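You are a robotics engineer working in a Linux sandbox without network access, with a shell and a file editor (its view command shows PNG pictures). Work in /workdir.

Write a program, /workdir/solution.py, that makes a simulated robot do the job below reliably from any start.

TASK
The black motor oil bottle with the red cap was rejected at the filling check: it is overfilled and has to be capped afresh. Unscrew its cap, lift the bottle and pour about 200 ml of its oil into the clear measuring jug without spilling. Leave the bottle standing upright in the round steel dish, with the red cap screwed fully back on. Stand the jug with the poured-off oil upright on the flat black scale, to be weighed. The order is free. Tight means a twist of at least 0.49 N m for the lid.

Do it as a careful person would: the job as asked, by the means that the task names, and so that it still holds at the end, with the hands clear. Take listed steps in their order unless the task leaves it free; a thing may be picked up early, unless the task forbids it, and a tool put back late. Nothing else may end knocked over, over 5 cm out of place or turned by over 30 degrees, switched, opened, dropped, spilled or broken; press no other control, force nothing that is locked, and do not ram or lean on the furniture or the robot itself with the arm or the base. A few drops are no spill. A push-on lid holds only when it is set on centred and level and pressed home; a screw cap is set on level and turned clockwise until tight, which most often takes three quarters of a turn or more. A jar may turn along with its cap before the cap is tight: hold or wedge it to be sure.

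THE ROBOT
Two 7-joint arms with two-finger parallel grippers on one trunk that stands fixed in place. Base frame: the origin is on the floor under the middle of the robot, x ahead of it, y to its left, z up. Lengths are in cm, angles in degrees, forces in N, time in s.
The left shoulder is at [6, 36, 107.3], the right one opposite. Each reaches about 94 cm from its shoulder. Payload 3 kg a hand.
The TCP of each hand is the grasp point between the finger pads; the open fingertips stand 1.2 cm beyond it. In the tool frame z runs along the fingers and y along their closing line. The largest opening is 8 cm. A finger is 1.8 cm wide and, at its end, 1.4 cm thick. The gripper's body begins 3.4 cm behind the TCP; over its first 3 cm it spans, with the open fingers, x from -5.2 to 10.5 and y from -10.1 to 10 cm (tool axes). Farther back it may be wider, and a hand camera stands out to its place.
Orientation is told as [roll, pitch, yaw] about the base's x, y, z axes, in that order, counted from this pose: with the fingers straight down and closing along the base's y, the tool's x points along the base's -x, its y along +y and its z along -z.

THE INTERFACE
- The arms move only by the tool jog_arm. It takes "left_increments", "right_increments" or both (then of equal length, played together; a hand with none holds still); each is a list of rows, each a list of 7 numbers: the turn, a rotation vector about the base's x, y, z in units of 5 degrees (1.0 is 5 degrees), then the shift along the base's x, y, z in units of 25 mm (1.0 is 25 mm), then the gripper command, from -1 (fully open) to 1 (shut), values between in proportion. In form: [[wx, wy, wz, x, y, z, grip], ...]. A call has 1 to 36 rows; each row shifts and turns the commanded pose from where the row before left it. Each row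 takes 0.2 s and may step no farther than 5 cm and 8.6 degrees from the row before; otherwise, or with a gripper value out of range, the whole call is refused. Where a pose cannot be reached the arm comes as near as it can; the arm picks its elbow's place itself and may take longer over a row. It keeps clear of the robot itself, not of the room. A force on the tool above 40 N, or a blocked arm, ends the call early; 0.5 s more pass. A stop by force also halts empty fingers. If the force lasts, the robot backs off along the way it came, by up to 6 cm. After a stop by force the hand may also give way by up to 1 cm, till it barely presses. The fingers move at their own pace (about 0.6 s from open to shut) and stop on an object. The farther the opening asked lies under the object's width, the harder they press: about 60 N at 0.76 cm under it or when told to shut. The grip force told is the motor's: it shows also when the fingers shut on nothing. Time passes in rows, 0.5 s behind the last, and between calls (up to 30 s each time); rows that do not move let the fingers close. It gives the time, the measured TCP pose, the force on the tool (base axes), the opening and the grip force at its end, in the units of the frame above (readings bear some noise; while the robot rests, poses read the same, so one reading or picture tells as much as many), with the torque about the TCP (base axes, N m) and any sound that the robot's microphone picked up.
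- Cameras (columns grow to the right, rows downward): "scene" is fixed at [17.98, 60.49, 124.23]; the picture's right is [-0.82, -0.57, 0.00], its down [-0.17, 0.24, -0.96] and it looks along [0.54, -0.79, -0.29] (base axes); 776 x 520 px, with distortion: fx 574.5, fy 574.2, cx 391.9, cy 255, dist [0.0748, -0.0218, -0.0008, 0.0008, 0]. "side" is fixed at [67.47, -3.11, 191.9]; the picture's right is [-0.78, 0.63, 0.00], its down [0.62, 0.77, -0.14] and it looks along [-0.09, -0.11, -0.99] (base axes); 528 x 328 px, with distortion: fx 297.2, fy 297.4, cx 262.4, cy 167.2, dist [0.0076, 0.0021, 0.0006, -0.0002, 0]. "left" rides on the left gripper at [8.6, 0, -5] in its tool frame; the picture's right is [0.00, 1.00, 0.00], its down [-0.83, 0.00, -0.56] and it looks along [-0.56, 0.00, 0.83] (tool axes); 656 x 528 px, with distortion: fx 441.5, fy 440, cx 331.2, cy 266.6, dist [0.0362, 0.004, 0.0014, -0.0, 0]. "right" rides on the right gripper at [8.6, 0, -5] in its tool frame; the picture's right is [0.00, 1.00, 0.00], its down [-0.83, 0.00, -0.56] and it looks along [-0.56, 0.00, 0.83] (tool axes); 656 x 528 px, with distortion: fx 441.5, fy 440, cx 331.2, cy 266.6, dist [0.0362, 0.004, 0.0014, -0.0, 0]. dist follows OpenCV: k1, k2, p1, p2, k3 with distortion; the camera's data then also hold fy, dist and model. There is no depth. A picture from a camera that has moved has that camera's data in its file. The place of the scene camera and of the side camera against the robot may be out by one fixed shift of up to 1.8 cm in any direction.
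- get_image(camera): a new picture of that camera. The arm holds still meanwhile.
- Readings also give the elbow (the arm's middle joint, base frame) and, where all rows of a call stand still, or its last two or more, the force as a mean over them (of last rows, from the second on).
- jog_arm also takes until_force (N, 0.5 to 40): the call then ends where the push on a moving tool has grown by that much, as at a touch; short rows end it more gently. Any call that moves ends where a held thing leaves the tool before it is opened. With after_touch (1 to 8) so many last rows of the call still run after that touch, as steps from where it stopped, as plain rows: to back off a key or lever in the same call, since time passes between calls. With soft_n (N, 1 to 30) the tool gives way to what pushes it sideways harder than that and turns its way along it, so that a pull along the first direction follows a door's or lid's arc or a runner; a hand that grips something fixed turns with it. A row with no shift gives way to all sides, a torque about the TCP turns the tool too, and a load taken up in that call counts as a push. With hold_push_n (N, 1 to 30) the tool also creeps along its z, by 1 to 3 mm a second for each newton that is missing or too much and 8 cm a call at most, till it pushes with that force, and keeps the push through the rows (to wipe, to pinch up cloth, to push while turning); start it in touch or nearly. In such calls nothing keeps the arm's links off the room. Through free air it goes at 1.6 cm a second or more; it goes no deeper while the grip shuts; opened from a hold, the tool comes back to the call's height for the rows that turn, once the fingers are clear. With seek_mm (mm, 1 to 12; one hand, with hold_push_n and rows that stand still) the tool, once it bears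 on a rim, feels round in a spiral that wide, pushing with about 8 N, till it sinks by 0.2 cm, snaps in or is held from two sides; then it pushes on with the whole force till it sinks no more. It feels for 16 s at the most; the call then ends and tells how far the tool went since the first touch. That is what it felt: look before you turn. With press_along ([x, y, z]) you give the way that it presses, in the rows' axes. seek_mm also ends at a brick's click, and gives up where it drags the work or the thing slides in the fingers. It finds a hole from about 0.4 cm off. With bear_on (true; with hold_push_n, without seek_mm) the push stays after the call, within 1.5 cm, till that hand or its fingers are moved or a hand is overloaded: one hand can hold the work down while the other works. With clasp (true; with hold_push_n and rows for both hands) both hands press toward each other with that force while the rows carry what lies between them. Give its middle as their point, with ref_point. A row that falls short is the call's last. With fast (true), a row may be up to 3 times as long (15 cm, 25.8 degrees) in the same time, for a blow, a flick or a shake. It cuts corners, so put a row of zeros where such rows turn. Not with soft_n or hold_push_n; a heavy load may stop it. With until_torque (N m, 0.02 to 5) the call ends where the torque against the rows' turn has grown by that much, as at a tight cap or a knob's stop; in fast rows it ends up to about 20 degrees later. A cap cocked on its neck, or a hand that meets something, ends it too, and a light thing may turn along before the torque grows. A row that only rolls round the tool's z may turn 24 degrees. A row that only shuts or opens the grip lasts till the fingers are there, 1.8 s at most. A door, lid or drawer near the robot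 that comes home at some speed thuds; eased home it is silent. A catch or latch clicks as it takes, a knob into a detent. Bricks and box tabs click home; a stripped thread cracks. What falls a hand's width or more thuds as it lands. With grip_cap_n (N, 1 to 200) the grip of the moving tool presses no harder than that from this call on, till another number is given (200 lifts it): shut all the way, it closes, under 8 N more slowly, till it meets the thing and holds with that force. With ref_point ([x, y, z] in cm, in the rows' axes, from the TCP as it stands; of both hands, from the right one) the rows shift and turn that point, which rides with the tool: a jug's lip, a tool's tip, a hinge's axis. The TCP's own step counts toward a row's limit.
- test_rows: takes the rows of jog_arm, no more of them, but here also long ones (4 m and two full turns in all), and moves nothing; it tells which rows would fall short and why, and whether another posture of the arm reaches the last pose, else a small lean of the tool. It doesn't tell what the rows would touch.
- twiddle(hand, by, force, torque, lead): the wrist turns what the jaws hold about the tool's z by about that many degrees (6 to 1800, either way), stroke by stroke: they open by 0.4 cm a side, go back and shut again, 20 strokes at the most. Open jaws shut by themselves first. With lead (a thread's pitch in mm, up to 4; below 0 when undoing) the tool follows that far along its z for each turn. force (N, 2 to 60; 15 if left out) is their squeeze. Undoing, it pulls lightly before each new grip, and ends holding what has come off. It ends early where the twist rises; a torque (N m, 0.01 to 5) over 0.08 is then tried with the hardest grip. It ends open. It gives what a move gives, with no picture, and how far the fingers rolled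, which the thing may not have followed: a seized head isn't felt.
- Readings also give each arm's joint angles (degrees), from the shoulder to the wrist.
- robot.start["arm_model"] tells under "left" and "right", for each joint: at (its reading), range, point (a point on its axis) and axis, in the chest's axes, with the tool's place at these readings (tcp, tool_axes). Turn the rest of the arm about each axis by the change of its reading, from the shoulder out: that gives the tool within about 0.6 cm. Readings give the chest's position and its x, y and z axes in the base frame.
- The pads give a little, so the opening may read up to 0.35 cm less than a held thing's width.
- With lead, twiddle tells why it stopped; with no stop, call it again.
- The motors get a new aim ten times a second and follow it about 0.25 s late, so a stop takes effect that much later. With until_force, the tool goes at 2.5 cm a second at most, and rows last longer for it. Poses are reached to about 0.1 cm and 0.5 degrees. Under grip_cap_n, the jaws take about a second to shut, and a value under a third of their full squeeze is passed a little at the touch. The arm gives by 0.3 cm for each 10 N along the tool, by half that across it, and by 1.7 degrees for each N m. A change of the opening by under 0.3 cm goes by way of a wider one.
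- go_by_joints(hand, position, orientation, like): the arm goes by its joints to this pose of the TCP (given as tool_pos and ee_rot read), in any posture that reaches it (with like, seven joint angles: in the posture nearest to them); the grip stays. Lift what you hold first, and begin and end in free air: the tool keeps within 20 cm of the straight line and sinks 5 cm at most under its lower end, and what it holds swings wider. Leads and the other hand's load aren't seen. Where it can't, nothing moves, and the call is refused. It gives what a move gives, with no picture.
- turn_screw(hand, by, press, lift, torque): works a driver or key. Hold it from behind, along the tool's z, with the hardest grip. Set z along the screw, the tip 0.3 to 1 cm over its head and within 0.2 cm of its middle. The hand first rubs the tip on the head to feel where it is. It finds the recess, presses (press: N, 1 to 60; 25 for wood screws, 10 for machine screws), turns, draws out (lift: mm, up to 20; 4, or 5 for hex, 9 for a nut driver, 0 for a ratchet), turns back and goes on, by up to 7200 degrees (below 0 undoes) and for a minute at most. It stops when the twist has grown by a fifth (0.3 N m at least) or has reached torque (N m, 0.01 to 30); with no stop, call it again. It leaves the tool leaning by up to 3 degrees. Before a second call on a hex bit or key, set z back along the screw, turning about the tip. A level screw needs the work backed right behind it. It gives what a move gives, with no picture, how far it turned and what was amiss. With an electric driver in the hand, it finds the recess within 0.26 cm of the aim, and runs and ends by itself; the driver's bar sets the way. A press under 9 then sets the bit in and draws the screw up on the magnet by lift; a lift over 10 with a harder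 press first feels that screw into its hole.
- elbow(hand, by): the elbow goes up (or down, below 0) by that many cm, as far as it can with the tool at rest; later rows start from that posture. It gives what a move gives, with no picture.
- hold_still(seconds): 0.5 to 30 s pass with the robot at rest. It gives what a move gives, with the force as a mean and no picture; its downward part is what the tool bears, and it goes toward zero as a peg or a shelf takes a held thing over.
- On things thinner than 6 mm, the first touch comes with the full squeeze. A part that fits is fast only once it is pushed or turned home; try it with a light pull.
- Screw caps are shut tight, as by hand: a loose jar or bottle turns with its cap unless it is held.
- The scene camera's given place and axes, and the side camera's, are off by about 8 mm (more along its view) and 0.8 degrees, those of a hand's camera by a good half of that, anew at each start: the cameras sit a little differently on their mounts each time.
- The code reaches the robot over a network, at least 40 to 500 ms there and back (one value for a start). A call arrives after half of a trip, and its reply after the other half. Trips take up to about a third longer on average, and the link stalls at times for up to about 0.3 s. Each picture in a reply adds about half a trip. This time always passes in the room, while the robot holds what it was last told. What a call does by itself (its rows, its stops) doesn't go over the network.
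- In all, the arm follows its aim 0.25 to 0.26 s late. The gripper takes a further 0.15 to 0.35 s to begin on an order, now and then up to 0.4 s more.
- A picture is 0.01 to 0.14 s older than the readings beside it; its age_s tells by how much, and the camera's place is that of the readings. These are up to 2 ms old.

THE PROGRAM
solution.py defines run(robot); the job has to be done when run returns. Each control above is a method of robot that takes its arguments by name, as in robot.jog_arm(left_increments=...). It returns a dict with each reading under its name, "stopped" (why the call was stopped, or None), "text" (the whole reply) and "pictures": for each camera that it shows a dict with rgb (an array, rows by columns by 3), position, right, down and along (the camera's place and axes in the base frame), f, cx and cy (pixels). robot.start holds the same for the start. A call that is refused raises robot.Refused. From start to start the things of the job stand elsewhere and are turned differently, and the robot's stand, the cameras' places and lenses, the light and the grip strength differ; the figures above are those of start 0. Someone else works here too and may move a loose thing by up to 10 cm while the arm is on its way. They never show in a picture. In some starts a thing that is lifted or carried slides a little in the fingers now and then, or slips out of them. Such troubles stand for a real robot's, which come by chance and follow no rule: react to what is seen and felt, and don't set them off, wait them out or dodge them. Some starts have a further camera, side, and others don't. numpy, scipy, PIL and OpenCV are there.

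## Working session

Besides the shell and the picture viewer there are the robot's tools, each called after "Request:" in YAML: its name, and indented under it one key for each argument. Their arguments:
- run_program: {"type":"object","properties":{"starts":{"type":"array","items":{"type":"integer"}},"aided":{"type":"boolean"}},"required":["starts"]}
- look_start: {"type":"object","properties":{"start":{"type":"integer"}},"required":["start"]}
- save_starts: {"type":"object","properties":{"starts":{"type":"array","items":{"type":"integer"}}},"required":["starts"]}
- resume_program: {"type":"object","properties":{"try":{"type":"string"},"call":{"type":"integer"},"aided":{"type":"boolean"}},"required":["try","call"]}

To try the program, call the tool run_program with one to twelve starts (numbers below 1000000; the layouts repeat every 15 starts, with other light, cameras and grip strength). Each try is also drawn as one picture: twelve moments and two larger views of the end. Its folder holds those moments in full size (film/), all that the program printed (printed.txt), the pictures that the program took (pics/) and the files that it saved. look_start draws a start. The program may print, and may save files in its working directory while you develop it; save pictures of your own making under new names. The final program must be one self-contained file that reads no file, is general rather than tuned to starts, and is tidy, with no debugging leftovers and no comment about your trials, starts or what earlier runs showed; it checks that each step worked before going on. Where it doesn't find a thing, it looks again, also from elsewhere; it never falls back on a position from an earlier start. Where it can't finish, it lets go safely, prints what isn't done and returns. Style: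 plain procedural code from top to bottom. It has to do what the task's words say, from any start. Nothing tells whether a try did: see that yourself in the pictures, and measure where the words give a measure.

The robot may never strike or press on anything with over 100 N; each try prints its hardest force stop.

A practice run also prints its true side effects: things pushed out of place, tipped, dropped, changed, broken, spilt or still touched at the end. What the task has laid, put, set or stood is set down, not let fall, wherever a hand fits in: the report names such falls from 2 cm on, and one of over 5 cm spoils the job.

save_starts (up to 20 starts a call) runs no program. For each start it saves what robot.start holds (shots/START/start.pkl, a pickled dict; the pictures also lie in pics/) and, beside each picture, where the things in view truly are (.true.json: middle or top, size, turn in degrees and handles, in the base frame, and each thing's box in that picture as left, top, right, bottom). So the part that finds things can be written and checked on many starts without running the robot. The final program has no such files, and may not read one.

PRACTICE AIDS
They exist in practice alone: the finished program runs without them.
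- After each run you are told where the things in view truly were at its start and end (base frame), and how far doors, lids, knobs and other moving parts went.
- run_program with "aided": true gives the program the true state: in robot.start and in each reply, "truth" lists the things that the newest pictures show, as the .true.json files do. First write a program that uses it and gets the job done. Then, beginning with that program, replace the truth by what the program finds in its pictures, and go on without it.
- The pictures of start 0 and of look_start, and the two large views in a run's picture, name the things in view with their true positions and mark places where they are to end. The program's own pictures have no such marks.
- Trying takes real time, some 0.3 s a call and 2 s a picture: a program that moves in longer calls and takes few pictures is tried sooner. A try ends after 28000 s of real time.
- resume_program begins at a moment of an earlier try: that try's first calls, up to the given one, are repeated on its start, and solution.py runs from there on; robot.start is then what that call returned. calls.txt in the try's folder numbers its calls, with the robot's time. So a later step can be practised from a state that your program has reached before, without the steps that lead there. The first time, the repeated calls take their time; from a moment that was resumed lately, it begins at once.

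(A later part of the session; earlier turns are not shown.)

```bash
cd /workdir && cat lib0.py && cat e6.py && cat t3.py && cat kin.py && cat vis0.py && ls runs && nproc && free -g
```

```text
import numpy as np, pickle
from scipy.spatial.transform import Rotation as Rot
DOWN=np.diag([-1.,1,-1])
CAM=np.array([8.6,0,-5.]); LOOK=np.array([-0.5625,0,0.8268])
ST={}
GR={'left':-1,'right':-1}
def eul(s,a): return Rot.from_euler(s,a,degrees=True).as_matrix()
def pose(h): return np.array(ST[h+'_tool_pos']), eul('xyz',ST[h+'_ee_rot'])@DOWN
def upd(r): ST.update(r); return r
def rows(h,p,R=None,step=3.5,turn=7,grip=None):
    p0,R0=pose(h); R=R0 if R is None else R
    w=Rot.from_matrix(R@R0.T).as_rotvec(degrees=True); d=np.array(p)-p0
    n=int(max(1,np.ceil(np.linalg.norm(d)/step),np.ceil(np.linalg.norm(w)/turn)))
    if grip is not None: GR[h]=grip
    return [[*(w/n/5),*(d/n/2.5),GR[h]]]*n
def move(robot,h,p,R=None,step=3.5,turn=7,grip=None,**k):
    rr=[[float(x) for x in r] for r in rows(h,p,R,step,turn,grip)]
    while rr:
        r=upd(robot.jog_arm(**{h+'_increments':rr[:36]},**k)); rr=rr[36:]
        if r['stopped']: print('STOP',h,r['stopped']); break
    return r
def fingers(robot,h,g,**k):
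    GR[h]=g
    return upd(robot.jog_arm(**{h+'_increments':[[0,0,0,0,0,0,g]]},**k))
def viewpose(T,d,yaw,pitch,roll=0):
    R=eul('xyz',[roll,pitch,yaw])@DOWN
    return np.array(T)-d*R@LOOK-R@CAM,R
def tr(name,r=None):
    for t in (r or ST)['truth']:
        if t['name']==name: return t
def show(tag,h):
    print(tag,'t',ST['time_s'],h,ST[h+'_tool_pos'],ST[h+'_ee_rot'],'F',ST[h+'_contact_force'],'M',ST[h+'_moment'],'op',ST[h+'_opening'],ST[h+'_grasp_force'],'q',ST[h+'_joint angles'],ST.get('stopped'))
def side(yaw=0,roll=0):
    return eul('xz',[roll,yaw])@np.array([[0,0,1],[0,-1,0],[1,0,0.]]).T
import time
V=[]; T0=time.time()
def clock(tag): print('CLOCK',tag,round(time.time()-T0),ST['time_s'])
def look(robot,c,tag=''):
    r=upd(robot.get_image(camera=c)); V.append((tag,c,r['pictures'][c],pose(c) if c in GR else None,r.get('truth')))
    for t in r['truth']:
        if t['name'] in(('lid','motor oil bottle') if c=='left' else ('measuring jug',)): print('   T',{k:v for k,v in t.items() if k not in('box','size','handles')})
    return r
def weigh(robot,h,s):
    r=upd(robot.hold_still(seconds=s)); return np.array(r[h+'_mean force'])
def txt(r):
    print('   >>',[l for l in r['text'].split('\n') if not l.startswith(('left_','right_','chest','time','right joints','left joints'))])
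def sh(tag,h): print(tag,ST[h+'_tool_pos'],ST[h+'_ee_rot'],ST[h+'_contact_force'],ST[h+'_moment'],ST[h+'_opening'],ST[h+'_grasp_force'])
def run(robot):
    upd(robot.start); GR['left']=1; GR['right']=-1; clock('start')
    for s,n in ((0.5,8),(1,6),(2,4)):
        W=[]
        for k in range(n):
            r=upd(robot.hold_still(seconds=s)); W+=r['right_mean force']+r['left_mean force']
        print('noise',s,np.std(W)); clock('noise')
    b=np.array([69.5,2.0]); g=np.array([b[0]-2.9,b[1],91.8])
    move(robot,'right',[52,2,93],side()); move(robot,'right',g-[5,0,0],side()); move(robot,'right',g,side(),step=1); fingers(robot,'right',1); clock('grip')
    R=eul('z',80)@DOWN
    move(robot,'left',[b[0],b[1],109],R); move(robot,'left',[b[0],b[1],106],R,step=1)
    r=move(robot,'left',[b[0],b[1],103],R,step=0.2,until_force=4); sh('touch','left')
    r=upd(robot.jog_arm(left_increments=[[0,0,0,0,0,0,1]]*5,hold_push_n=8,seek_mm=5)); sh('seek','left'); txt(r); clock('seek')
    r=upd(robot.jog_arm(left_increments=[[0,0,-1.7,0,0,0,1]]*36,hold_push_n=5,until_torque=0.2)); sh('turn','left'); sh('   ','right'); txt(r); clock('turn')
    for k in range(25):
        r=upd(robot.jog_arm(left_increments=[[0,0,-0.2,0,0,0,1]])); sh('t%d'%k,'left'); print('      ',ST['right_moment'],ST['right_ee_rot'],ST['right_opening'],r['stopped'])
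        if abs(ST['left_moment'][2])>0.8: break
    look(robot,'left'); clock('tight')
    fingers(robot,'left',-0.4); look(robot,'left')
    p,R=pose('left'); move(robot,'left',p+[0,0,3],R,turn=8); move(robot,'left',p+[0,0,3],eul('z',-90)@DOWN,turn=8.5)
    fingers(robot,'right',-1); move(robot,'right',[50,-5,100],side()); look(robot,'left','capped')
    c=np.array(tr('lid')['centre']); R=eul('z',-90)@DOWN
    move(robot,'left',c+[0,0,2],R); move(robot,'left',c-[0,0,.2],R,step=.7); fingers(robot,'left',1); sh('capgrip','left')
    move(robot,'left',c+[0,0,4.5],R,step=1); print(weigh(robot,'left',1)); look(robot,'left','carry')
    move(robot,'left',[73.5,19.6,c[2]+4.5],R,step=1.5);move(robot,'left',[73.5,19.6,c[2]+4.5],R,step=1.5); look(robot,'left','overdish'); clock('overdish')
    move(robot,'left',[73.5,19.6,c[2]+1],R,step=1)
    r=move(robot,'left',[73.5,19.6,c[2]-3],R,step=0.2,until_force=5); sh('down','left'); look(robot,'left'); 
    fingers(robot,'left',-0.4); p,R=pose('left'); move(robot,'left',p+[0,0,6],R); move(robot,'left',[58,30,118],DOWN); look(robot,'left','indish'); clock('indish')
    ax=np.array([70.68,-39.68,0])
    r=upd(robot.go_by_joints(hand='right',position=[55,-30,120],orientation=[0,0,0],like=[3,-10,5,110,2,80,7])); clock('joints')
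    R=eul('z',170)@eul('y',22)@DOWN
    move(robot,'right',[60,-35,118],eul('z',85)@DOWN,turn=8.5)
    move(robot,'right',ax+[0,0,122]-R@CAM,R,turn=8.5); weigh(robot,'right',.5); show('over','right'); look(robot,'right','jugover')
    def pinch(ax,al,z):
        u=np.array([np.cos(np.radians(al)),np.sin(np.radians(al)),0])
        return ax+5.75*u+[0,0,z], eul('z',al-90)@eul('x',-4.9)@DOWN
    p,R=pinch(ax,164,93); print(R[:,2])
    move(robot,'right',p-6*R[:,2],R,grip=0.1,turn=8.5); move(robot,'right',p-6*R[:,2],R); look(robot,'right','prepinch')
    r=move(robot,'right',p,R,step=.5,until_force=4); sh('at rim','right')
    fingers(robot,'right',1); sh('pinched','right'); look(robot,'right','pinched'); clock('pinch')
    move(robot,'right',p+[0,0,4],R,step=1); print(weigh(robot,'right',1)); sh('lifted','right'); look(robot,'right','lifted')
    p,R=pinch(np.array([71.8,0,0]),210,97)
    move(robot,'right',p,R,step=1.5,turn=3); look(robot,'right','overscale')
    r=move(robot,'right',p-[0,0,3.5],R,step=.2,until_force=2.5); sh('down','right'); look(robot,'right')
    fingers(robot,'right',0.1); p,R=pose('right'); move(robot,'right',p-6*R[:,2],R); move(robot,'right',[52,-5,116],DOWN,turn=8.5); look(robot,'right','end'); clock('end')
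    pickle.dump(V,open('views.pkl','wb'))
from p1 import *
import pickle,time
from vis0 import grid
np.set_printoptions(precision=2,suppress=True,linewidth=170)
def overlay(v,thing,place,size=400):
    im=cv2.resize(v['rgb'][...,::-1],None,fx=2,fy=2,interpolation=cv2.INTER_CUBIC); U=[]
    for pts,w in thing['parts']:
        u=(project(v,pts@turn('z',place[3]).T+place[:3])+.5)*2-.5; U.append(u)
        cv2.polylines(im,[cv2.convexHull((u.clip(-3000,3000)*16).astype(np.int32))],True,(0,255,0),1,cv2.LINE_AA,4)
    u=np.concatenate(U).clip(0,1300); c=(u.min(0)+u.max(0))/2; s=int((u.max(0)-u.min(0)).max()*1.25)+10
    return cv2.resize(cv2.getRectSubPix(im,(s,s),tuple(map(float,c))),(size,size),interpolation=cv2.INTER_AREA)
if __name__=='__main__':
    V=pickle.load(open('runs/002_start0/views.pkl','rb')); V6=pickle.load(open('runs/006_start0/views.pkl','rb')); V7=pickle.load(open('runs/007_start0/views.pkl','rb'))
    M={}
    for h in('right','left'):
        P=[prepare(v[2],np.zeros(6)) for v in V if v[1]==h and not v[0].startswith('side')]
        for S in (P[:4],P[2:5],P): 
            t=time.time(); m,z,n=calibrate(S); print(h,m,z,n,round(time.time()-t,1))
        M[h]=m
    D={v[0]+v[1][0]:prepare(v[2],M[v[1]]) for v in V+V7 if v[1] in M}
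    ims=[]
    def go(name,thing,keys,*a,**k):
        vs=[D[q] for q in keys]; t=time.time(); p,s=search(vs,thing,*a,**k); print(name,p,s,round(time.time()-t,1))
        ims.extend(overlay(v,thing,p,300) for v in vs[-2:]); return p
    go('jug',JUG,['startr','jug1r','jug0r'],[72,-25,80,0],(21,39),1.5,np.arange(0,360,10),(0,1,3))
    go('jug',JUG,['jugoverr'],[72,-35,80,0],(12,12),1.5,np.arange(0,360,10),(0,1,3))
    go('dish',DISH,['startl','dish1l','dish2l'],[72,25,80,0],(21,39),1.5)
    go('dish',DISH,['overdishl'],[72,22,80,0],(12,12),1.5)
    go('scale',SCALE,['startr','startl','cap1l'],[72,0,80,0],(12,12),2,np.arange(-40,41,5),(0,1,3))
    c=go('cap',CAP,['startl','cap1l','cap0l'],[72,0,102.2,0],(15,15),1.2,None,(0,1,2))
    for keys in (['startr','startl'],['cap1l','cap2l'],['cap0l','side0r']):
        vs=[D[k] for k in keys]; s=[outline_match(vs,BOTTLE,np.r_[c[:2],81.8,y],.3).sum() for y in range(-90,90,10)]; print(np.array(s)); p=refine(vs,BOTTLE,np.r_[c[:2],81.8,10*np.argmax(s)-90],(3,)); print(p)
        ims.extend(overlay(v,BOTTLE,p,300) for v in vs)
    N=[prepare(v[2],M['left']) for v in V6 if v[0]=='neck']
    for vs,fr in ((N[:1],(0,1)),(N[1:2],(0,1)),(N[2:3],(0,1)),(N[:2],(0,1,2)),(N[:3],(0,1,2))):
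        p,s=search(vs,MOUTH,[70,2,104.1,0],(4,4),.6,None,fr); print('mouth',p,s,[t['centre'] for v in V6 if v[0]=='neck' for t in v[4] if 'bottle' in t['name']][0])
    ims.extend(overlay(v,MOUTH,p,300) for v in vs)
    grid(ims,6,'v/a.png')
import pickle,numpy as np
from scipy.spatial.transform import Rotation as Rot
from scipy.optimize import least_squares
S=pickle.load(open('/workdir/shots/0/start.pkl','rb'))
CH=np.array([0,0,107.3])
def fk(h,q,allp=False):
    m=S['arm_model'][h]; R=np.eye(3); t=np.zeros(3); pts=[]
    for a,p,q0,qi in zip(m['axis'],m['point'],m['at'],q):
        a=np.array(a);p=np.array(p); pts.append(R@p+t+CH)
        r=Rot.from_rotvec(a/np.linalg.norm(a)*np.radians(qi-q0)).as_matrix()
        t=R@(p-r@p)+t; R=R@r
    out=(R@np.array(m['tcp'])+t+CH, R@np.array(m['tool_axes']).T)
    return out+(pts,) if allp else out
def ik(h,p,R,q0,w=0.002):
    rg=np.array(S['arm_model'][h]['range']); q0=np.clip(q0,rg[:,0]+4,rg[:,1]-4)
    def f(q):
        pp,RR=fk(h,q)
        return np.r_[pp-p,30*Rot.from_matrix(RR@R.T).as_rotvec(),w*(q-q0)]
    s=least_squares(f,q0,bounds=(rg[:,0]+3,rg[:,1]-3))
    return s.x,np.linalg.norm(s.fun[:6])
def side(yaw=0,roll=0,up=True,pitch=0):
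    R=np.array([[0,0,1],[0,-1,0],[1,0,0.]]).T if up else np.array([[0,0,-1],[0,1,0],[1,0,0.]]).T
    return Rot.from_euler('z',yaw,degrees=True).as_matrix()@Rot.from_euler('y',pitch,degrees=True).as_matrix()@Rot.from_euler('x',roll,degrees=True).as_matrix()@R
if __name__=='__main__':
    np.set_printoptions(precision=0,suppress=True,linewidth=150)
    rng=np.random.default_rng(0)
    for h in ('right','left'):
      rg=np.array(S['arm_model'][h]['range'])
      for p in ([69,5,92],[74,5,92],[69,10,92],[74,15,92],[55,0,92]):
        sols=[]
        for k in range(25):
            q,e=ik(h,np.array(p),side(),rng.uniform(rg[:,0],rg[:,1])*np.array([.5,.5,.5,1,1,1,1]),w=1e-4)
            if e<0.05:
                mg=np.minimum(q-rg[:,0],rg[:,1]-q).min()
                sols.append((mg,q))
        sols.sort(key=lambda s:-s[0])
        print(h,p,len(sols))
        for mg,q in sols[:4]: print('   ',round(mg),q,'elbow',fk(h,q,True)[2][3],'wrist',fk(h,q,True)[2][5])
import numpy as np, cv2, pickle
from scipy.spatial.transform import Rotation as Rot
from scipy.optimize import least_squares
def axes(p): return np.array([p['right'],p['down'],p['along']],float)
def project(p,P):
    c=(np.asarray(P)-p['position'])@axes(p).T
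    z=np.maximum(c[...,2],1e-3); x=c[...,0]/z; y=c[...,1]/z
    k1,k2,p1,p2,k3=p['dist']; r=np.minimum(x*x+y*y,2); k=1+k1*r+k2*r*r+k3*r**3
    return np.stack([p['f']*(x*k+2*p1*x*y+p2*(r+2*x*x))+p['cx'],p['fy']*(y*k+p1*(r+2*y*y)+2*p2*x*y)+p['cy']],-1)
def rays(p,uv):
    K=np.array([[p['f'],0,p['cx']],[0,p['fy'],p['cy']],[0,0,1]])
    n=cv2.undistortPoints(np.asarray(uv,float).reshape(-1,1,2),K,np.asarray(p['dist'],float)).reshape(-1,2)
    d=np.c_[n,np.ones(len(n))]@axes(p)
    return d/np.linalg.norm(d,axis=1,keepdims=True)
def remount(p,m):
    A=axes(p); B=Rot.from_rotvec(m[:3]).as_matrix()@A
    return dict(p,position=p['position']+m[3:]@A,right=B[0],down=B[1],along=B[2])
def calibrate(pics,verbose=False):
    sift=cv2.SIFT_create(2500,contrastThreshold=0.015)
    F=[]
    for p in pics:
        g=cv2.cvtColor(p['rgb'],cv2.COLOR_RGB2GRAY); m=np.full(g.shape,255,np.uint8); m[int(g.shape[0]*.76):]=0
        k,d=sift.detectAndCompute(g,m); F.append((np.array([q.pt for q in k])-0.25,d))
    pairs=[]
    for i in range(len(pics)):
        for j in range(i):
            mm=[a for a,b in cv2.BFMatcher().knnMatch(F[i][1],F[j][1],k=2) if a.distance<0.75*b.distance]
            if not mm: continue
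            a=F[i][0][[m.queryIdx for m in mm]]; b=F[j][0][[m.trainIdx for m in mm]]
            pairs.append((i,j,rays(pics[i],a)@axes(pics[i]).T,rays(pics[j],b)@axes(pics[j]).T))
    def meet(m):
        Q=[remount(p,m) for p in pics]; E=[];X=[]
        for i,j,a,b in pairs:
            a=a@axes(Q[i]); b=b@axes(Q[j]); d=Q[j]['position']-Q[i]['position']
            n=np.cross(a,b); nn=(n*n).sum(1)+1e-9
            s=(np.cross(d,b)*n).sum(1)/nn; t=(np.cross(d,a)*n).sum(1)/nn
            E.append((n@d)/np.sqrt(nn)/np.hypot(s,t).clip(10)*pics[0]['f']); X.append((Q[i]['position']+s[:,None]*a+Q[j]['position']+t[:,None]*b)/2)
        return np.concatenate(E),np.concatenate(X)
    m=np.zeros(6); sig=np.array([.01]*3+[.5]*3)
    for sc in (5,1.5,0.5):
        e,X=meet(m); ok=(abs(e)<6*sc)&(X[:,2]>60)
        s=least_squares(lambda m:np.r_[meet(m)[0][ok],0.3*m/sig],m,loss='soft_l1',f_scale=sc*.5,x_scale=sig); m=s.x
    e,X=meet(m); z=X[abs(e)<1,2]; h,ed=np.histogram(z,np.arange(60,110,.5)); z0=ed[h.argmax()]+.25; zz=z[abs(z-z0)<.8]
    if verbose: print('n',len(e),ok.sum(),'rms',np.median(abs(e[ok])).round(2),'rot',np.degrees(m[:3]).round(2),'t',m[3:].round(2),'z',np.median(zz).round(2),zz.std().round(2),len(zz),'sd',(0.4*np.sqrt(np.diag(np.linalg.inv(s.jac.T@s.jac)))*np.r_[[57.3]*3,1,1,1]).round(3))
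    return m,np.median(zz)
def circle(c,r,n=90):
    a=np.linspace(0,2*np.pi,n,endpoint=False); return np.asarray(c)+r*np.c_[np.cos(a),np.sin(a),0*a]
def draw(p,curves,box=None,s=2,col=(0,255,0)):
    im=cv2.resize(p['rgb'][...,::-1],None,fx=s,fy=s,interpolation=cv2.INTER_CUBIC); U=[]
    for c in curves:
        u=(project(p,c)+.5)*s-.5; U.append(u)
        for q in u:
            if abs(q).max()<5000: cv2.circle(im,tuple(np.round(q*16).astype(int)),14,col,-1,cv2.LINE_AA,4)
    if box:
        c=np.concatenate(U); c=((c.min(0)+c.max(0))/2); im=cv2.getRectSubPix(im,(box,box),tuple(map(float,c)))
    return im
def grid(ims,cols,out):
    ims=list(ims)
    while len(ims)%cols: ims.append(ims[0]*0)
    cv2.imwrite(out,np.vstack([np.hstack(ims[i:i+cols]) for i in range(0,len(ims),cols)]))
def ortho(p,img,c,z,half,res,yaw=0):
    t=np.arange(-half,half+1e-6,res); X,Y=np.meshgrid(t,t); ca,sa=np.cos(np.radians(yaw)),np.sin(np.radians(yaw))
    u=project(p,np.stack([c[0]+ca*X-sa*Y,c[1]+sa*X+ca*Y,z+0*X],-1)).astype(np.float32)
    return cv2.remap(img,u[...,0],u[...,1],cv2.INTER_LINEAR)
def ticks(im,half,res,step=1):
    n=im.shape[0]
    for k in np.arange(-int(half),int(half)+1,step):
        for j in np.arange(-int(half),int(half)+1,step):
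            cv2.circle(im,(int(round((k+half)/res)),int(round((j+half)/res))),2 if k%5==0 and j%5==0 else 0,(0,255,0) if k*j else (0,0,255),-1)
    return im
def chroma(rgb,s=1.0):
    f=cv2.GaussianBlur(rgb.astype(np.float32),(0,0),s)
    return (f[...,0]-f[...,2])/(f[...,0]+f[...,2]+12)
002_start0
003_start0
004_start0
005_start0
006_start0
007_start0
2
               total        used        free      shared  buff/cache   available
Mem:               3           0           3           0           0           3
Swap:              0           0           0
```

```bash
cd /workdir && cat summ.py && python summ.py 0 1 2 3 4 5 6 7 8 9 10 11 12 13 14 && cat e5.py && cat e4.py && cat e3.py && cat e2.py && cat e1.py
```

```text
import pickle,json,glob,sys
for i in map(int,sys.argv[1:]):
    s=pickle.load(open(f'shots/{i}/start.pkl','rb'))
    T={}
    for f in glob.glob(f'shots/{i}/pics/*.true.json'):
        for t in json.load(open(f))['things']: T[t['name']]=t
    print('---',i,'L',s['left_tool_pos'],s['left_ee_rot'],'R',s['right_tool_pos'],s['right_ee_rot'],'chest',s['chest position'],'scene',s['pictures']['scene']['position'], list(s['pictures']))
    for n,t in sorted(T.items()):
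        if 'button' in n: continue
        print('   ',n,t.get('centre',t.get('top')),t.get('size'),t.get('yaw'),t.get('foot_top_z',''),t.get('handles',''))
--- 0 L [55.54, 20.68, 117.64] [0.0, 0.0, 0.0] R [48.53, -29.58, 124.62] [0.0, 0.0, 0.0] chest [-0.01, 0.01, 107.3] scene [ 17.98  60.49 124.23] ['scene', 'right', 'left', 'side']
    lid [72.0, 0.0, 103.3] [4.0, 4.0, 2.2] 0.0 [102.2, 104.4] 
    measuring jug [70.4, -39.4, 87.2] [17.3, 12.0, 14.5] -102.0 [80.0, 94.5] [[68.7, -47.3, 88.0]]
    motor oil bottle [72.0, 0.0, 92.9] [11.7, 5.8, 22.3] 0.0 [81.8, 104.1] 
    parts dish [73.5, 19.6, 81.4] [9.4, 9.4] 114.0  
    parts scale [70.0, 0.0, 80.9] [17.0, 22.0, 1.8] -90.0 [80.0, 81.8] 
    parts scale pan [71.8, 0.0, 81.8] [14.6, 14.0] -90.0  
    steel parts dish [73.5, 19.6, 82.1] [15.0, 14.6, 4.2] 114.0 [80.0, 84.2] 
--- 1 L [55.26, 21.08, 118.14] [0.0, 0.0, 0.0] R [49.12, -23.34, 118.03] [0.0, 0.0, 0.0] chest [0.01, -0.01, 107.29] scene [ 67.78 156.93 132.04] ['scene', 'right', 'left', 'side']
    lid [72.0, 10.0, 103.3] [4.0, 4.0, 2.2] 0.0 [102.2, 104.4] 
    measuring jug [64.7, -36.0, 87.2] [17.3, 12.0, 14.5] 72.0 [80.0, 94.5] [[67.2, -28.4, 88.0]]
    motor oil bottle [72.0, 10.0, 92.9] [11.7, 5.8, 22.3] 0.0 [81.8, 104.1] 
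    parts dish [65.7, 30.5, 81.4] [9.4, 9.4] 175.0  
    parts scale [70.0, 10.0, 80.9] [17.0, 22.0, 1.8] -90.0 [80.0, 81.8] 
    parts scale pan [71.8, 10.0, 81.8] [14.6, 14.0] -90.0  
    steel parts dish [65.7, 30.5, 82.1] [15.0, 14.6, 4.2] 175.0 [80.0, 84.2] 
--- 2 L [46.71, 13.1, 124.41] [0.0, 0.0, 0.0] R [57.43, -20.87, 124.97] [0.0, 0.0, 0.0] chest [0.0, -0.0, 107.29] scene [124.72 -52.79 141.27] ['scene', 'right', 'left', 'side']
    lid [72.0, 5.0, 103.3] [4.0, 4.0, 2.2] 0.0 [102.2, 104.4] 
    measuring jug [70.3, -33.1, 87.2] [17.3, 12.0, 14.5] 121.0 [80.0, 94.5] [[66.2, -26.2, 88.0]]
    motor oil bottle [72.0, 5.0, 92.9] [11.7, 5.8, 22.3] 0.0 [81.8, 104.1] 
    parts dish [64.7, 30.2, 81.4] [9.4, 9.4] -154.0  
    parts scale pan [71.8, 5.0, 81.8] [14.6, 14.0] -90.0  
--- 3 L [51.68, 25.95, 122.14] [0.0, 0.0, 0.0] R [52.07, -17.95, 125.21] [0.0, 0.0, 0.0] chest [-0.0, -0.02, 107.31] scene [ 81.18 122.   126.74] ['scene', 'right', 'left']
    lid [72.0, 5.0, 103.3] [4.0, 4.0, 2.2] 0.0 [102.2, 104.4] 
    measuring jug [73.1, -17.8, 87.2] [17.3, 12.0, 14.5] -63.0 [80.0, 94.5] [[76.8, -24.9, 88.0]]
    motor oil bottle [72.0, 5.0, 92.9] [11.7, 5.8, 22.3] 0.0 [81.8, 104.1] 
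    parts dish [64.8, 34.4, 81.4] [9.4, 9.4] -119.0  
    parts scale pan [71.8, 5.0, 81.8] [14.6, 14.0] -90.0  
    steel parts dish [64.8, 34.4, 82.1] [15.0, 14.6, 4.2] -119.0 [80.0, 84.2] 
--- 4 L [50.08, 23.97, 127.55] [0.0, 0.0, 0.0] R [57.54, -23.22, 127.27] [0.0, 0.0, 0.0] chest [-0.0, 0.01, 107.3] scene [ 78.17  85.25 117.84] ['scene', 'right', 'left', 'side']
    lid [77.0, 0.0, 103.3] [4.0, 4.0, 2.2] 0.0 [102.2, 104.4] 
    measuring jug [72.0, -21.2, 87.2] [17.3, 12.0, 14.5] -102.0 [80.0, 94.5] [[70.3, -29.1, 88.0]]
    motor oil bottle [77.0, 0.0, 92.9] [11.7, 5.8, 22.3] 0.0 [81.8, 104.1] 
    parts dish [74.9, 31.8, 81.4] [9.4, 9.4] 172.0  
    parts scale pan [76.8, 0.0, 81.8] [14.6, 14.0] -90.0  
--- 5 L [59.8, 20.64, 119.76] [0.0, 0.0, 0.0] R [55.81, -26.01, 120.47] [0.0, 0.0, 0.0] chest [-0.0, -0.01, 107.3] scene [109.23 -69.77 129.79] ['scene', 'right', 'left', 'side']
    lid [72.0, 5.0, 103.3] [4.0, 4.0, 2.2] 0.0 [102.2, 104.4] 
    measuring jug [72.0, -28.8, 87.2] [17.3, 12.0, 14.5] 110.0 [80.0, 94.5] [[69.3, -21.3, 88.0]]
    motor oil bottle [72.0, 5.0, 92.9] [11.7, 5.8, 22.3] 0.0 [81.8, 104.1] 
    parts dish [65.5, 46.4, 81.4] [9.4, 9.4] -78.0  
    parts scale [70.0, 5.0, 80.9] [17.0, 22.0, 1.8] -90.0 [80.0, 81.8] 
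    parts scale pan [71.8, 5.0, 81.8] [14.6, 14.0] -90.0  
--- 6 L [55.03, 28.66, 122.97] [0.0, 0.0, 0.0] R [60.16, -22.61, 128.46] [0.0, 0.0, 0.0] chest [-0.0, -0.02, 107.32] scene [116.14 -59.77 136.74] ['scene', 'right', 'left', 'side']
    lid [77.0, 5.0, 103.3] [4.0, 4.0, 2.2] 0.0 [102.2, 104.4] 
    measuring jug [72.4, -25.2, 87.2] [17.3, 12.0, 14.5] 86.0 [80.0, 94.5] [[73.0, -17.1, 88.0]]
    motor oil bottle [77.0, 5.0, 92.9] [11.7, 5.8, 22.3] 0.0 [81.8, 104.1] 
    parts dish [76.9, 24.3, 81.4] [9.4, 9.4] 90.0  
    parts scale pan [76.8, 5.0, 81.8] [14.6, 14.0] -90.0  
--- 7 L [54.79, 9.42, 119.44] [0.0, 0.0, 0.0] R [52.98, -36.01, 117.85] [0.0, 0.0, 0.0] chest [-0.0, -0.01, 107.29] scene [  6.35  91.86 129.35] ['scene', 'right', 'left', 'side']
    lid [77.0, 0.0, 103.3] [4.0, 4.0, 2.2] 0.0 [102.2, 104.4] 
    measuring jug [74.7, -49.5, 87.2] [17.3, 12.0, 14.5] -124.0 [80.0, 94.5] [[70.3, -56.2, 88.0]]
    motor oil bottle [77.0, 0.0, 92.9] [11.7, 5.8, 22.3] 0.0 [81.8, 104.1] 
    parts dish [74.3, 20.5, 81.4] [9.4, 9.4] -109.0  
    parts scale [75.0, 0.0, 80.9] [17.0, 22.0, 1.8] -90.0 [80.0, 81.8] 
    parts scale pan [76.8, 0.0, 81.8] [14.6, 14.0] -90.0  
    steel parts dish [74.3, 20.5, 82.1] [15.0, 14.6, 4.2] -109.0 [80.0, 84.2] 
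--- 8 L [47.23, 11.02, 121.81] [0.0, 0.0, 0.0] R [46.22, -24.95, 118.74] [0.0, 0.0, 0.0] chest [0.02, -0.01, 107.31] scene [120.3  -54.07 134.78] ['scene', 'right', 'left', 'side']
    lid [72.0, 0.0, 103.3] [4.0, 4.0, 2.2] 0.0 [102.2, 104.4] 
    measuring jug [67.9, -28.1, 87.2] [17.3, 12.0, 14.5] 95.0 [80.0, 94.5] [[67.2, -20.1, 88.0]]
    motor oil bottle [72.0, 0.0, 92.9] [11.7, 5.8, 22.3] 0.0 [81.8, 104.1] 
    parts dish [67.6, 22.2, 81.4] [9.4, 9.4] 69.0  
    parts scale pan [71.8, 0.0, 81.8] [14.6, 14.0] -90.0  
--- 9 L [59.38, 17.42, 127.83] [0.0, 0.0, 0.0] R [57.16, -37.11, 126.87] [0.0, 0.0, 0.0] chest [0.02, 0.01, 107.3] scene [ 72.74 157.12 134.18] ['scene', 'right', 'left', 'side']
    crankshaft [76.4, -67.8, 106.3] None None  [[75.6, -65.6, 106.2]]
    engine spark plug [65.4, -79.6, 117.3] None None  [[63.3, -80.4, 116.8]]
    lid [67.0, 5.0, 103.3] [4.0, 4.0, 2.2] 0.0 [102.2, 104.4] 
    measuring jug [60.5, -43.6, 87.2] [17.3, 12.0, 14.5] -11.0 [80.0, 94.5] [[68.4, -45.0, 88.0]]
    motor oil bottle [67.0, 5.0, 92.9] [11.7, 5.8, 22.3] 0.0 [81.8, 104.1] 
    parts dish [64.0, 32.2, 81.4] [9.4, 9.4] -88.0  
    parts scale pan [66.8, 5.0, 81.8] [14.6, 14.0] -90.0  
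--- 10 L [52.39, 25.17, 122.81] [0.0, 0.0, 0.0] R [54.06, -26.26, 119.95] [0.0, 0.0, 0.0] chest [-0.01, 0.01, 107.31] scene [ 12.26  61.44 126.28] ['scene', 'right', 'left', 'side']
    lid [72.0, 5.0, 103.3] [4.0, 4.0, 2.2] 0.0 [102.2, 104.4] 
    measuring jug [68.9, -33.9, 87.2] [17.3, 12.0, 14.5] -2.0 [80.0, 94.5] [[76.9, -34.2, 88.0]]
    motor oil bottle [72.0, 5.0, 92.9] [11.7, 5.8, 22.3] 0.0 [81.8, 104.1] 
    parts dish [72.3, 24.0, 81.4] [9.4, 9.4] -102.0  
    parts scale pan [71.8, 5.0, 81.8] [14.6, 14.0] -90.0  
--- 11 L [55.19, 16.3, 120.55] [0.0, 0.0, 0.0] R [46.71, -24.22, 125.33] [0.0, 0.0, 0.0] chest [0.01, 0.01, 107.3] scene [ 82.74 122.76 124.67] ['scene', 'right', 'left', 'side']
    lid [72.0, 5.0, 103.3] [4.0, 4.0, 2.2] 0.0 [102.2, 104.4] 
    measuring jug [66.7, -40.6, 87.2] [17.3, 12.0, 14.5] 88.0 [80.0, 94.5] [[67.0, -32.5, 88.0]]
    motor oil bottle [72.0, 5.0, 92.9] [11.7, 5.8, 22.3] 0.0 [81.8, 104.1] 
    parts dish [63.4, 38.3, 81.4] [9.4, 9.4] -96.0  
    parts scale [70.0, 5.0, 80.9] [17.0, 22.0, 1.8] -90.0 [80.0, 81.8] 
    parts scale pan [71.8, 5.0, 81.8] [14.6, 14.0] -90.0  
--- 12 L [61.57, 31.54, 128.37] [0.0, 0.0, 0.0] R [58.67, -25.53, 125.16] [0.0, 0.0, 0.0] chest [0.0, -0.0, 107.3] scene [ 11.58  85.13 134.73] ['scene', 'right', 'left', 'side']
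    lid [77.0, 5.0, 103.3] [4.0, 4.0, 2.2] 0.0 [102.2, 104.4] 
    measuring jug [76.3, -19.7, 87.2] [17.3, 12.0, 14.5] -42.0 [80.0, 94.5] [[82.2, -25.1, 88.0]]
    motor oil bottle [77.0, 5.0, 92.9] [11.7, 5.8, 22.3] 0.0 [81.8, 104.1] 
    parts dish [70.0, 53.8, 81.4] [9.4, 9.4] -119.0  
    parts scale pan [76.8, 5.0, 81.8] [14.6, 14.0] -90.0  
--- 13 L [57.23, 21.53, 123.21] [0.0, 0.0, 0.0] R [60.45, -21.65, 126.73] [0.0, 0.0, 0.0] chest [0.01, 0.0, 107.28] scene [  61.24 -157.86  139.08] ['scene', 'right', 'left']
    lid [72.0, 5.0, 103.3] [4.0, 4.0, 2.2] 0.0 [102.2, 104.4] 
    measuring jug [68.7, -26.4, 87.2] [17.3, 12.0, 14.5] 121.0 [80.0, 94.5] [[64.5, -19.5, 88.0]]
    motor oil bottle [72.0, 5.0, 92.9] [11.7, 5.8, 22.3] 0.0 [81.8, 104.1] 
    parts dish [67.0, 27.8, 81.4] [9.4, 9.4] -145.0  
    parts scale pan [71.8, 5.0, 81.8] [14.6, 14.0] -90.0  
    steel parts dish [67.0, 27.8, 82.1] [15.0, 14.6, 4.2] -145.0 [80.0, 84.2] 
--- 14 L [47.43, 10.22, 125.59] [0.0, 0.0, 0.0] R [46.18, -27.17, 120.97] [0.0, 0.0, 0.0] chest [-0.03, 0.01, 107.3] scene [ 94.81 147.01 128.93] ['scene', 'right', 'left', 'side']
    lid [72.0, 0.0, 103.3] [4.0, 4.0, 2.2] 0.0 [102.2, 104.4] 
    measuring jug [65.2, -44.8, 87.2] [17.3, 12.0, 14.5] 149.0 [80.0, 94.5] [[58.3, -40.7, 88.0]]
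    motor oil bottle [72.0, 0.0, 92.9] [11.7, 5.8, 22.3] 0.0 [81.8, 104.1] 
    parts dish [70.9, 21.9, 81.4] [9.4, 9.4] 135.0  
    parts scale pan [71.8, 0.0, 81.8] [14.6, 14.0] -90.0  
V=[]
def look(robot,c,tag=''):
    r=upd(robot.get_image(camera=c)); V.append((tag,c,r['pictures'][c],pose(c) if c in GR else None,r.get('truth')))
    for t in r['truth']:
        if t['name'] in('lid','motor oil bottle'): print('   T',{k:v for k,v in t.items() if k not in('box','size','handles')})
    return r
def weigh(robot,h,s):
    r=upd(robot.hold_still(seconds=s)); return np.array(r[h+'_mean force'])
def txt(r):
    print('   >>',[l for l in r['text'].split('\n') if not l.startswith(('left_','right_','chest','time','right joints'))])
def run(robot):
    upd(robot.start); GR['left']=1; GR['right']=-1
    look(robot,'right','jugside')
    b=np.array([69.5,2.0])
    move(robot,'right',[52,2,107],side()); look(robot,'right','neckside')
    move(robot,'right',[52,2,93],side()); look(robot,'right','display')
    g=np.array([b[0]-2.9,b[1],91.8])
    move(robot,'right',g-[5,0,0],side()); move(robot,'right',g,side(),step=1); fingers(robot,'right',1); show('grip','right')
    for yaw,dz,back in ((0,6,1),(70,6,1),(-60,6,1),(80,3,0)):
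        R=eul('z',yaw)@DOWN
        move(robot,'left',np.array([b[0],b[1],103.5+dz])+back*R[:,0],R); move(robot,'left',np.array([b[0],b[1],103.5+dz])+back*R[:,0],R); look(robot,'left','neck'); show('neck','left')
    move(robot,'left',[b[0]+0.2,b[1],106],R,step=1)
    r=move(robot,'left',[b[0]+0.2,b[1],102],R,step=0.2,until_force=4); show('touch','left'); txt(r); look(robot,'left')
    r=upd(robot.jog_arm(left_increments=[[0,0,0,0,0,0,1]]*5,hold_push_n=8,seek_mm=5)); show('seek','left'); txt(r); look(robot,'left')
    for k in range(40):
        r=upd(robot.jog_arm(left_increments=[[0,0,-1,0,0,0,1]]*(6 if abs(ST['left_moment'][2])<0.15 else 1),hold_push_n=5,until_torque=0.25))
        print(k,ST['left_tool_pos'],ST['left_ee_rot'],ST['left_contact_force'],ST['left_moment'],ST['right_moment'],ST['left_opening'],r['stopped'] and r['stopped'][:120])
        if abs(ST['left_moment'][2])>0.7 or ST['left_joint angles'][6]<-200: break
    look(robot,'left'); look(robot,'scene')
    pickle.dump(V,open('views.pkl','wb'))
def look(robot,c):
    r=upd(robot.get_image(camera=c))
    for t in r['truth']:
        if t['name'] in('motor oil bottle','measuring jug'): print('   T',{k:v for k,v in t.items() if k not in('box','size','handles','foot_top_z')})
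    return r
def weigh(robot,h,s):
    r=upd(robot.hold_still(seconds=s)); return np.array(r[h+'_mean force'])
def txt(r):
    print('   >>',[l for l in r['text'].split('\n') if not l.startswith(('left_','right_','chest','time','right joints','left joints'))])
LIP=np.array([12.2,1.6,2.95])

def pourpose(jug,yaw,th):
    R=side(yaw,th); d=side(yaw)[:,1]
    h=np.interp(th,[35,60,70,76,90],[18,14,6.5,4.5,3])
    return np.array([jug[0],jug[1],94.5+h])-2*d-R@LIP,R
def run(robot):
    upd(robot.start); GR['left']=1; GR['right']=1
    jug=np.array([70.3,-41]); yaw=-26
    move(robot,'left',[55,10,118],DOWN)
    p,R=pose('right'); move(robot,'right',p+[0,2,10],R,step=1.5)
    for th in [45,60,70,76]: move(robot,'right',*pourpose(jug,yaw,th),step=1.5,turn=3)
    for th in np.arange(78,100,1.5):
        r=move(robot,'right',*pourpose(jug,yaw,th),step=0.5,turn=1); txt(r)
        upd(robot.get_image(camera='side'))
        w=[weigh(robot,'right',4)[2] for k in range(4)]; show(str(th),'right'); print('W',th,w)
        if np.mean(w[2:])>-6.8: break
    look(robot,'side')
    for th in [70,60,45]: move(robot,'right',*pourpose(jug,yaw,th),step=2,turn=4)
    print('W',weigh(robot,'right',30)); look(robot,'side'); look(robot,'scene')
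    move(robot,'right',[68,-12,104],side(),step=1.5,turn=3)
    move(robot,'right',[67.1,2,95],side(),step=1.5,turn=3)
    move(robot,'right',[67.1,2,91],side(),step=0.3,until_force=6)
    fingers(robot,'right',-1); look(robot,'scene')
    move(robot,'right',[54,2,93],side()); look(robot,'right')
    move(robot,'right',[50,-10,100],side(-50)); look(robot,'right')
def look(robot,c):
    r=upd(robot.get_image(camera=c))
    for t in r['truth']:
        if t['name'] in('motor oil bottle','measuring jug'): print('   T',{k:v for k,v in t.items() if k not in('box','size','handles','foot_top_z')})
    return r
def weigh(robot,h,s):
    r=upd(robot.hold_still(seconds=s)); return np.array(r[h+'_mean force'])
def txt(r):
    print('   >>',[l for l in r['text'].split('\n') if not l.startswith(('left_','right_','chest','time','right joints','left joints'))])
LIP=np.array([12.2,1.6,2.95])
def pourpose(jug,yaw,th):
    R=side(yaw,th); d=side(yaw)[:,1]
    t=np.radians(th); h=1.5+(4.0+1.3*np.cos(t))/np.tan(t)+1.3*np.sin(t)
    return np.array([jug[0],jug[1],94.5+h])-2*d-R@LIP,R
def run(robot):
    upd(robot.start); GR['left']=1; GR['right']=1
    p,R=pose('left'); print('cap off at',p,ST['left_ee_rot'])
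    move(robot,'left',p+[0,0,3],R,step=1); look(robot,'left')
    move(robot,'left',p+[-6,3,7],DOWN); look(robot,'left')
    move(robot,'left',[50,5,118],eul('z',-60)@eul('y',-10)@DOWN); 
    jug=np.array([70.4,-39.4]); yaw=-26
    g,R=pose('right')
    move(robot,'right',g+[0,0,4],side(),step=1); print('W',weigh(robot,'right',20))
    p,R=pourpose(jug,yaw,35)
    move(robot,'right',[g[0],g[1]-5,p[2]],side(),step=1.5)
    r=move(robot,'right',p,R,step=1.5,turn=3); show('35','right'); txt(r);  print('W',weigh(robot,'right',20))
    move(robot,'left',*viewpose([70.4,-39.4,88],42,-100,-12)); show('view','left')
    look(robot,'left'); look(robot,'scene')
    for th in [45,50,54,57,60,63,66,69,72,74,76]:
        r=move(robot,'right',*pourpose(jug,yaw,th),step=0.5,turn=1); txt(r)
        upd(robot.get_image(camera='left'))
        w1=weigh(robot,'right',4); w2=weigh(robot,'right',8); show(str(th),'right'); print('W',th,w1,w2)
        look(robot,'left')
        if w2[2]>-6.6: break
    r=move(robot,'right',*pourpose(jug,yaw,55),step=1,turn=4)
    r=move(robot,'right',*pourpose(jug,yaw,35),step=1,turn=4); print('W',weigh(robot,'right',20)); look(robot,'left')
def look(robot,c):
    r=upd(robot.get_image(camera=c))
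    for t in r['truth']:
        if t['name'] in('lid','motor oil bottle','measuring jug'): print('   T',{k:v for k,v in t.items() if k not in('box','size')})
    return r
def weigh(robot,h,s):
    r=upd(robot.hold_still(seconds=s)); return np.array(r[h+'_mean force'])
def txt(r):
    print('   >>',[l for l in r['text'].split('\n') if not l.startswith(('left_','right_','chest','time'))])
def run(robot):
    upd(robot.start)
    T={t['name']:t for t in robot.start['truth']}
    jug=np.array(T['measuring jug']['centre']); cap=np.array(T['lid']['centre'])
    move(robot,'left',[58,22,118],DOWN)
    r=upd(robot.go_by_joints(hand='right',position=[cap[0]-24,cap[1]-5,108],orientation=[0,90,180],like=[64,26,-14,131,-125,71,-15]))
    g=np.array([cap[0]-2.9,cap[1],91.8])
    move(robot,'right',g-[8,0,0],side()); move(robot,'right',g-[8,0,0],side()); show('pre','right')
    r=move(robot,'right',g,side(),step=1.5,until_force=5); show('in','right'); txt(r)
    r=fingers(robot,'right',1); show('grip','right'); txt(r); look(robot,'right')
    move(robot,'right',g+[0,0,2],side(),step=1); show('lift','right'); print(weigh(robot,'right',5)); show('lift','right'); look(robot,'left')
    r=upd(robot.jog_arm(right_increments=[[0,0,0,0,0,0,1]]*2)); show('null','right')
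    r=upd(robot.jog_arm(right_increments=[[0,0,0,0,0,0,1]]*2)); show('null','right')
    g=g+[-2,2,0]
    move(robot,'right',g+[0,0,2],side(),step=1); show('shift','right')
    r=move(robot,'right',g-[0,0,1],side(),step=0.25,until_force=7); show('down','right'); txt(r); print(weigh(robot,'right',2))
    look(robot,'left')
    cap=np.array(tr('lid')['centre'])
    move(robot,'left',cap+[0,0,5],DOWN,grip=-0.5); move(robot,'left',cap+[0,0,5],DOWN); look(robot,'left')
    r=move(robot,'left',cap+[0,0,0.2],DOWN,step=1,until_force=5); show('at cap','left'); txt(r)
    r=fingers(robot,'left',1); show('capgrip','left'); show('capgrip','right'); look(robot,'left')
    for k in range(5):
        r=upd(robot.twiddle(hand='left',by=-360,force=40,torque=2,lead=-3)); show('tw','left'); show('tw','right'); txt(r); look(robot,'left')
        if ST['left_grasp_force']>5: break
def run(robot):
    upd(robot.start)
    print(type(robot.start['truth']), str(robot.start['truth'])[:600])
    T=robot.start['truth']
    T={t['name']:t for t in (T if isinstance(T,list) else T['things'])}
    for s,n in ((0.5,8),(2,8),(10,5)):
        for i in range(n):
            r=upd(robot.hold_still(seconds=s)); print(s,r['time_s'],r['right_contact_force'],r['right_moment'],r['left_contact_force'])
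    print(r['text'])
    jug=np.array(T['measuring jug']['centre']); dish=np.array(T['parts dish']['top']); cap=np.array(T['lid']['centre'])
    V=[]
    def snap(h,tag):
        r=upd(robot.get_image(camera=h)); V.append((tag,h,r['pictures'][h],pose(h),r.get('truth')))
        show(tag,h); return r
    r=snap('right','start'); print(r['text']); snap('left','start')
    for k,(d,yaw,pitch) in enumerate([(42,0,34),(40,50,5),(40,-50,5),(33,0,-10),(28,0,25)]):
        r=move(robot,'right',*viewpose([jug[0],jug[1],86],d,yaw,pitch))
        if k==0: print(r['text'],r.keys(),r.get('pictures',{}).keys())
        snap('right','jug%d'%k)
    move(robot,'right',[50,-35,122],DOWN)
    for k,(d,yaw,pitch) in enumerate([(42,0,34),(42,50,5),(42,-50,5),(30,0,0)]):
        move(robot,'left',*viewpose([dish[0],dish[1]+3,82],d,yaw,pitch)); snap('left','dish%d'%k)
    move(robot,'left',[65,15,122],DOWN)
    for k,(d,yaw,pitch) in enumerate([(22,0,0),(22,-60,0),(22,60,0),(25,0,34)]):
        move(robot,'left',*viewpose(cap,d,yaw,pitch)); snap('left','cap%d'%k)
    move(robot,'left',[60,30,122],DOWN)
    p=[cap[0]-24,cap[1],100]
    print(robot.test_rows(right_increments=[[float(x) for x in r] for r in rows('right',p,side())])['text'])
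    r=upd(robot.go_by_joints(hand='right',position=[cap[0]-24,cap[1]-5,108],orientation=list(Rot.from_matrix(side()@DOWN).as_euler('xyz',degrees=True)),like=[64,26,-14,131,-125,71,-15]))
    print(r['text'])
    snap('right','side0')
    move(robot,'right',[cap[0]-20,cap[1],93],side()); snap('right','side1')
    move(robot,'right',[cap[0]-10,cap[1],93],side()); snap('right','side2')
    pickle.dump(V,open('views.pkl','wb'))
```

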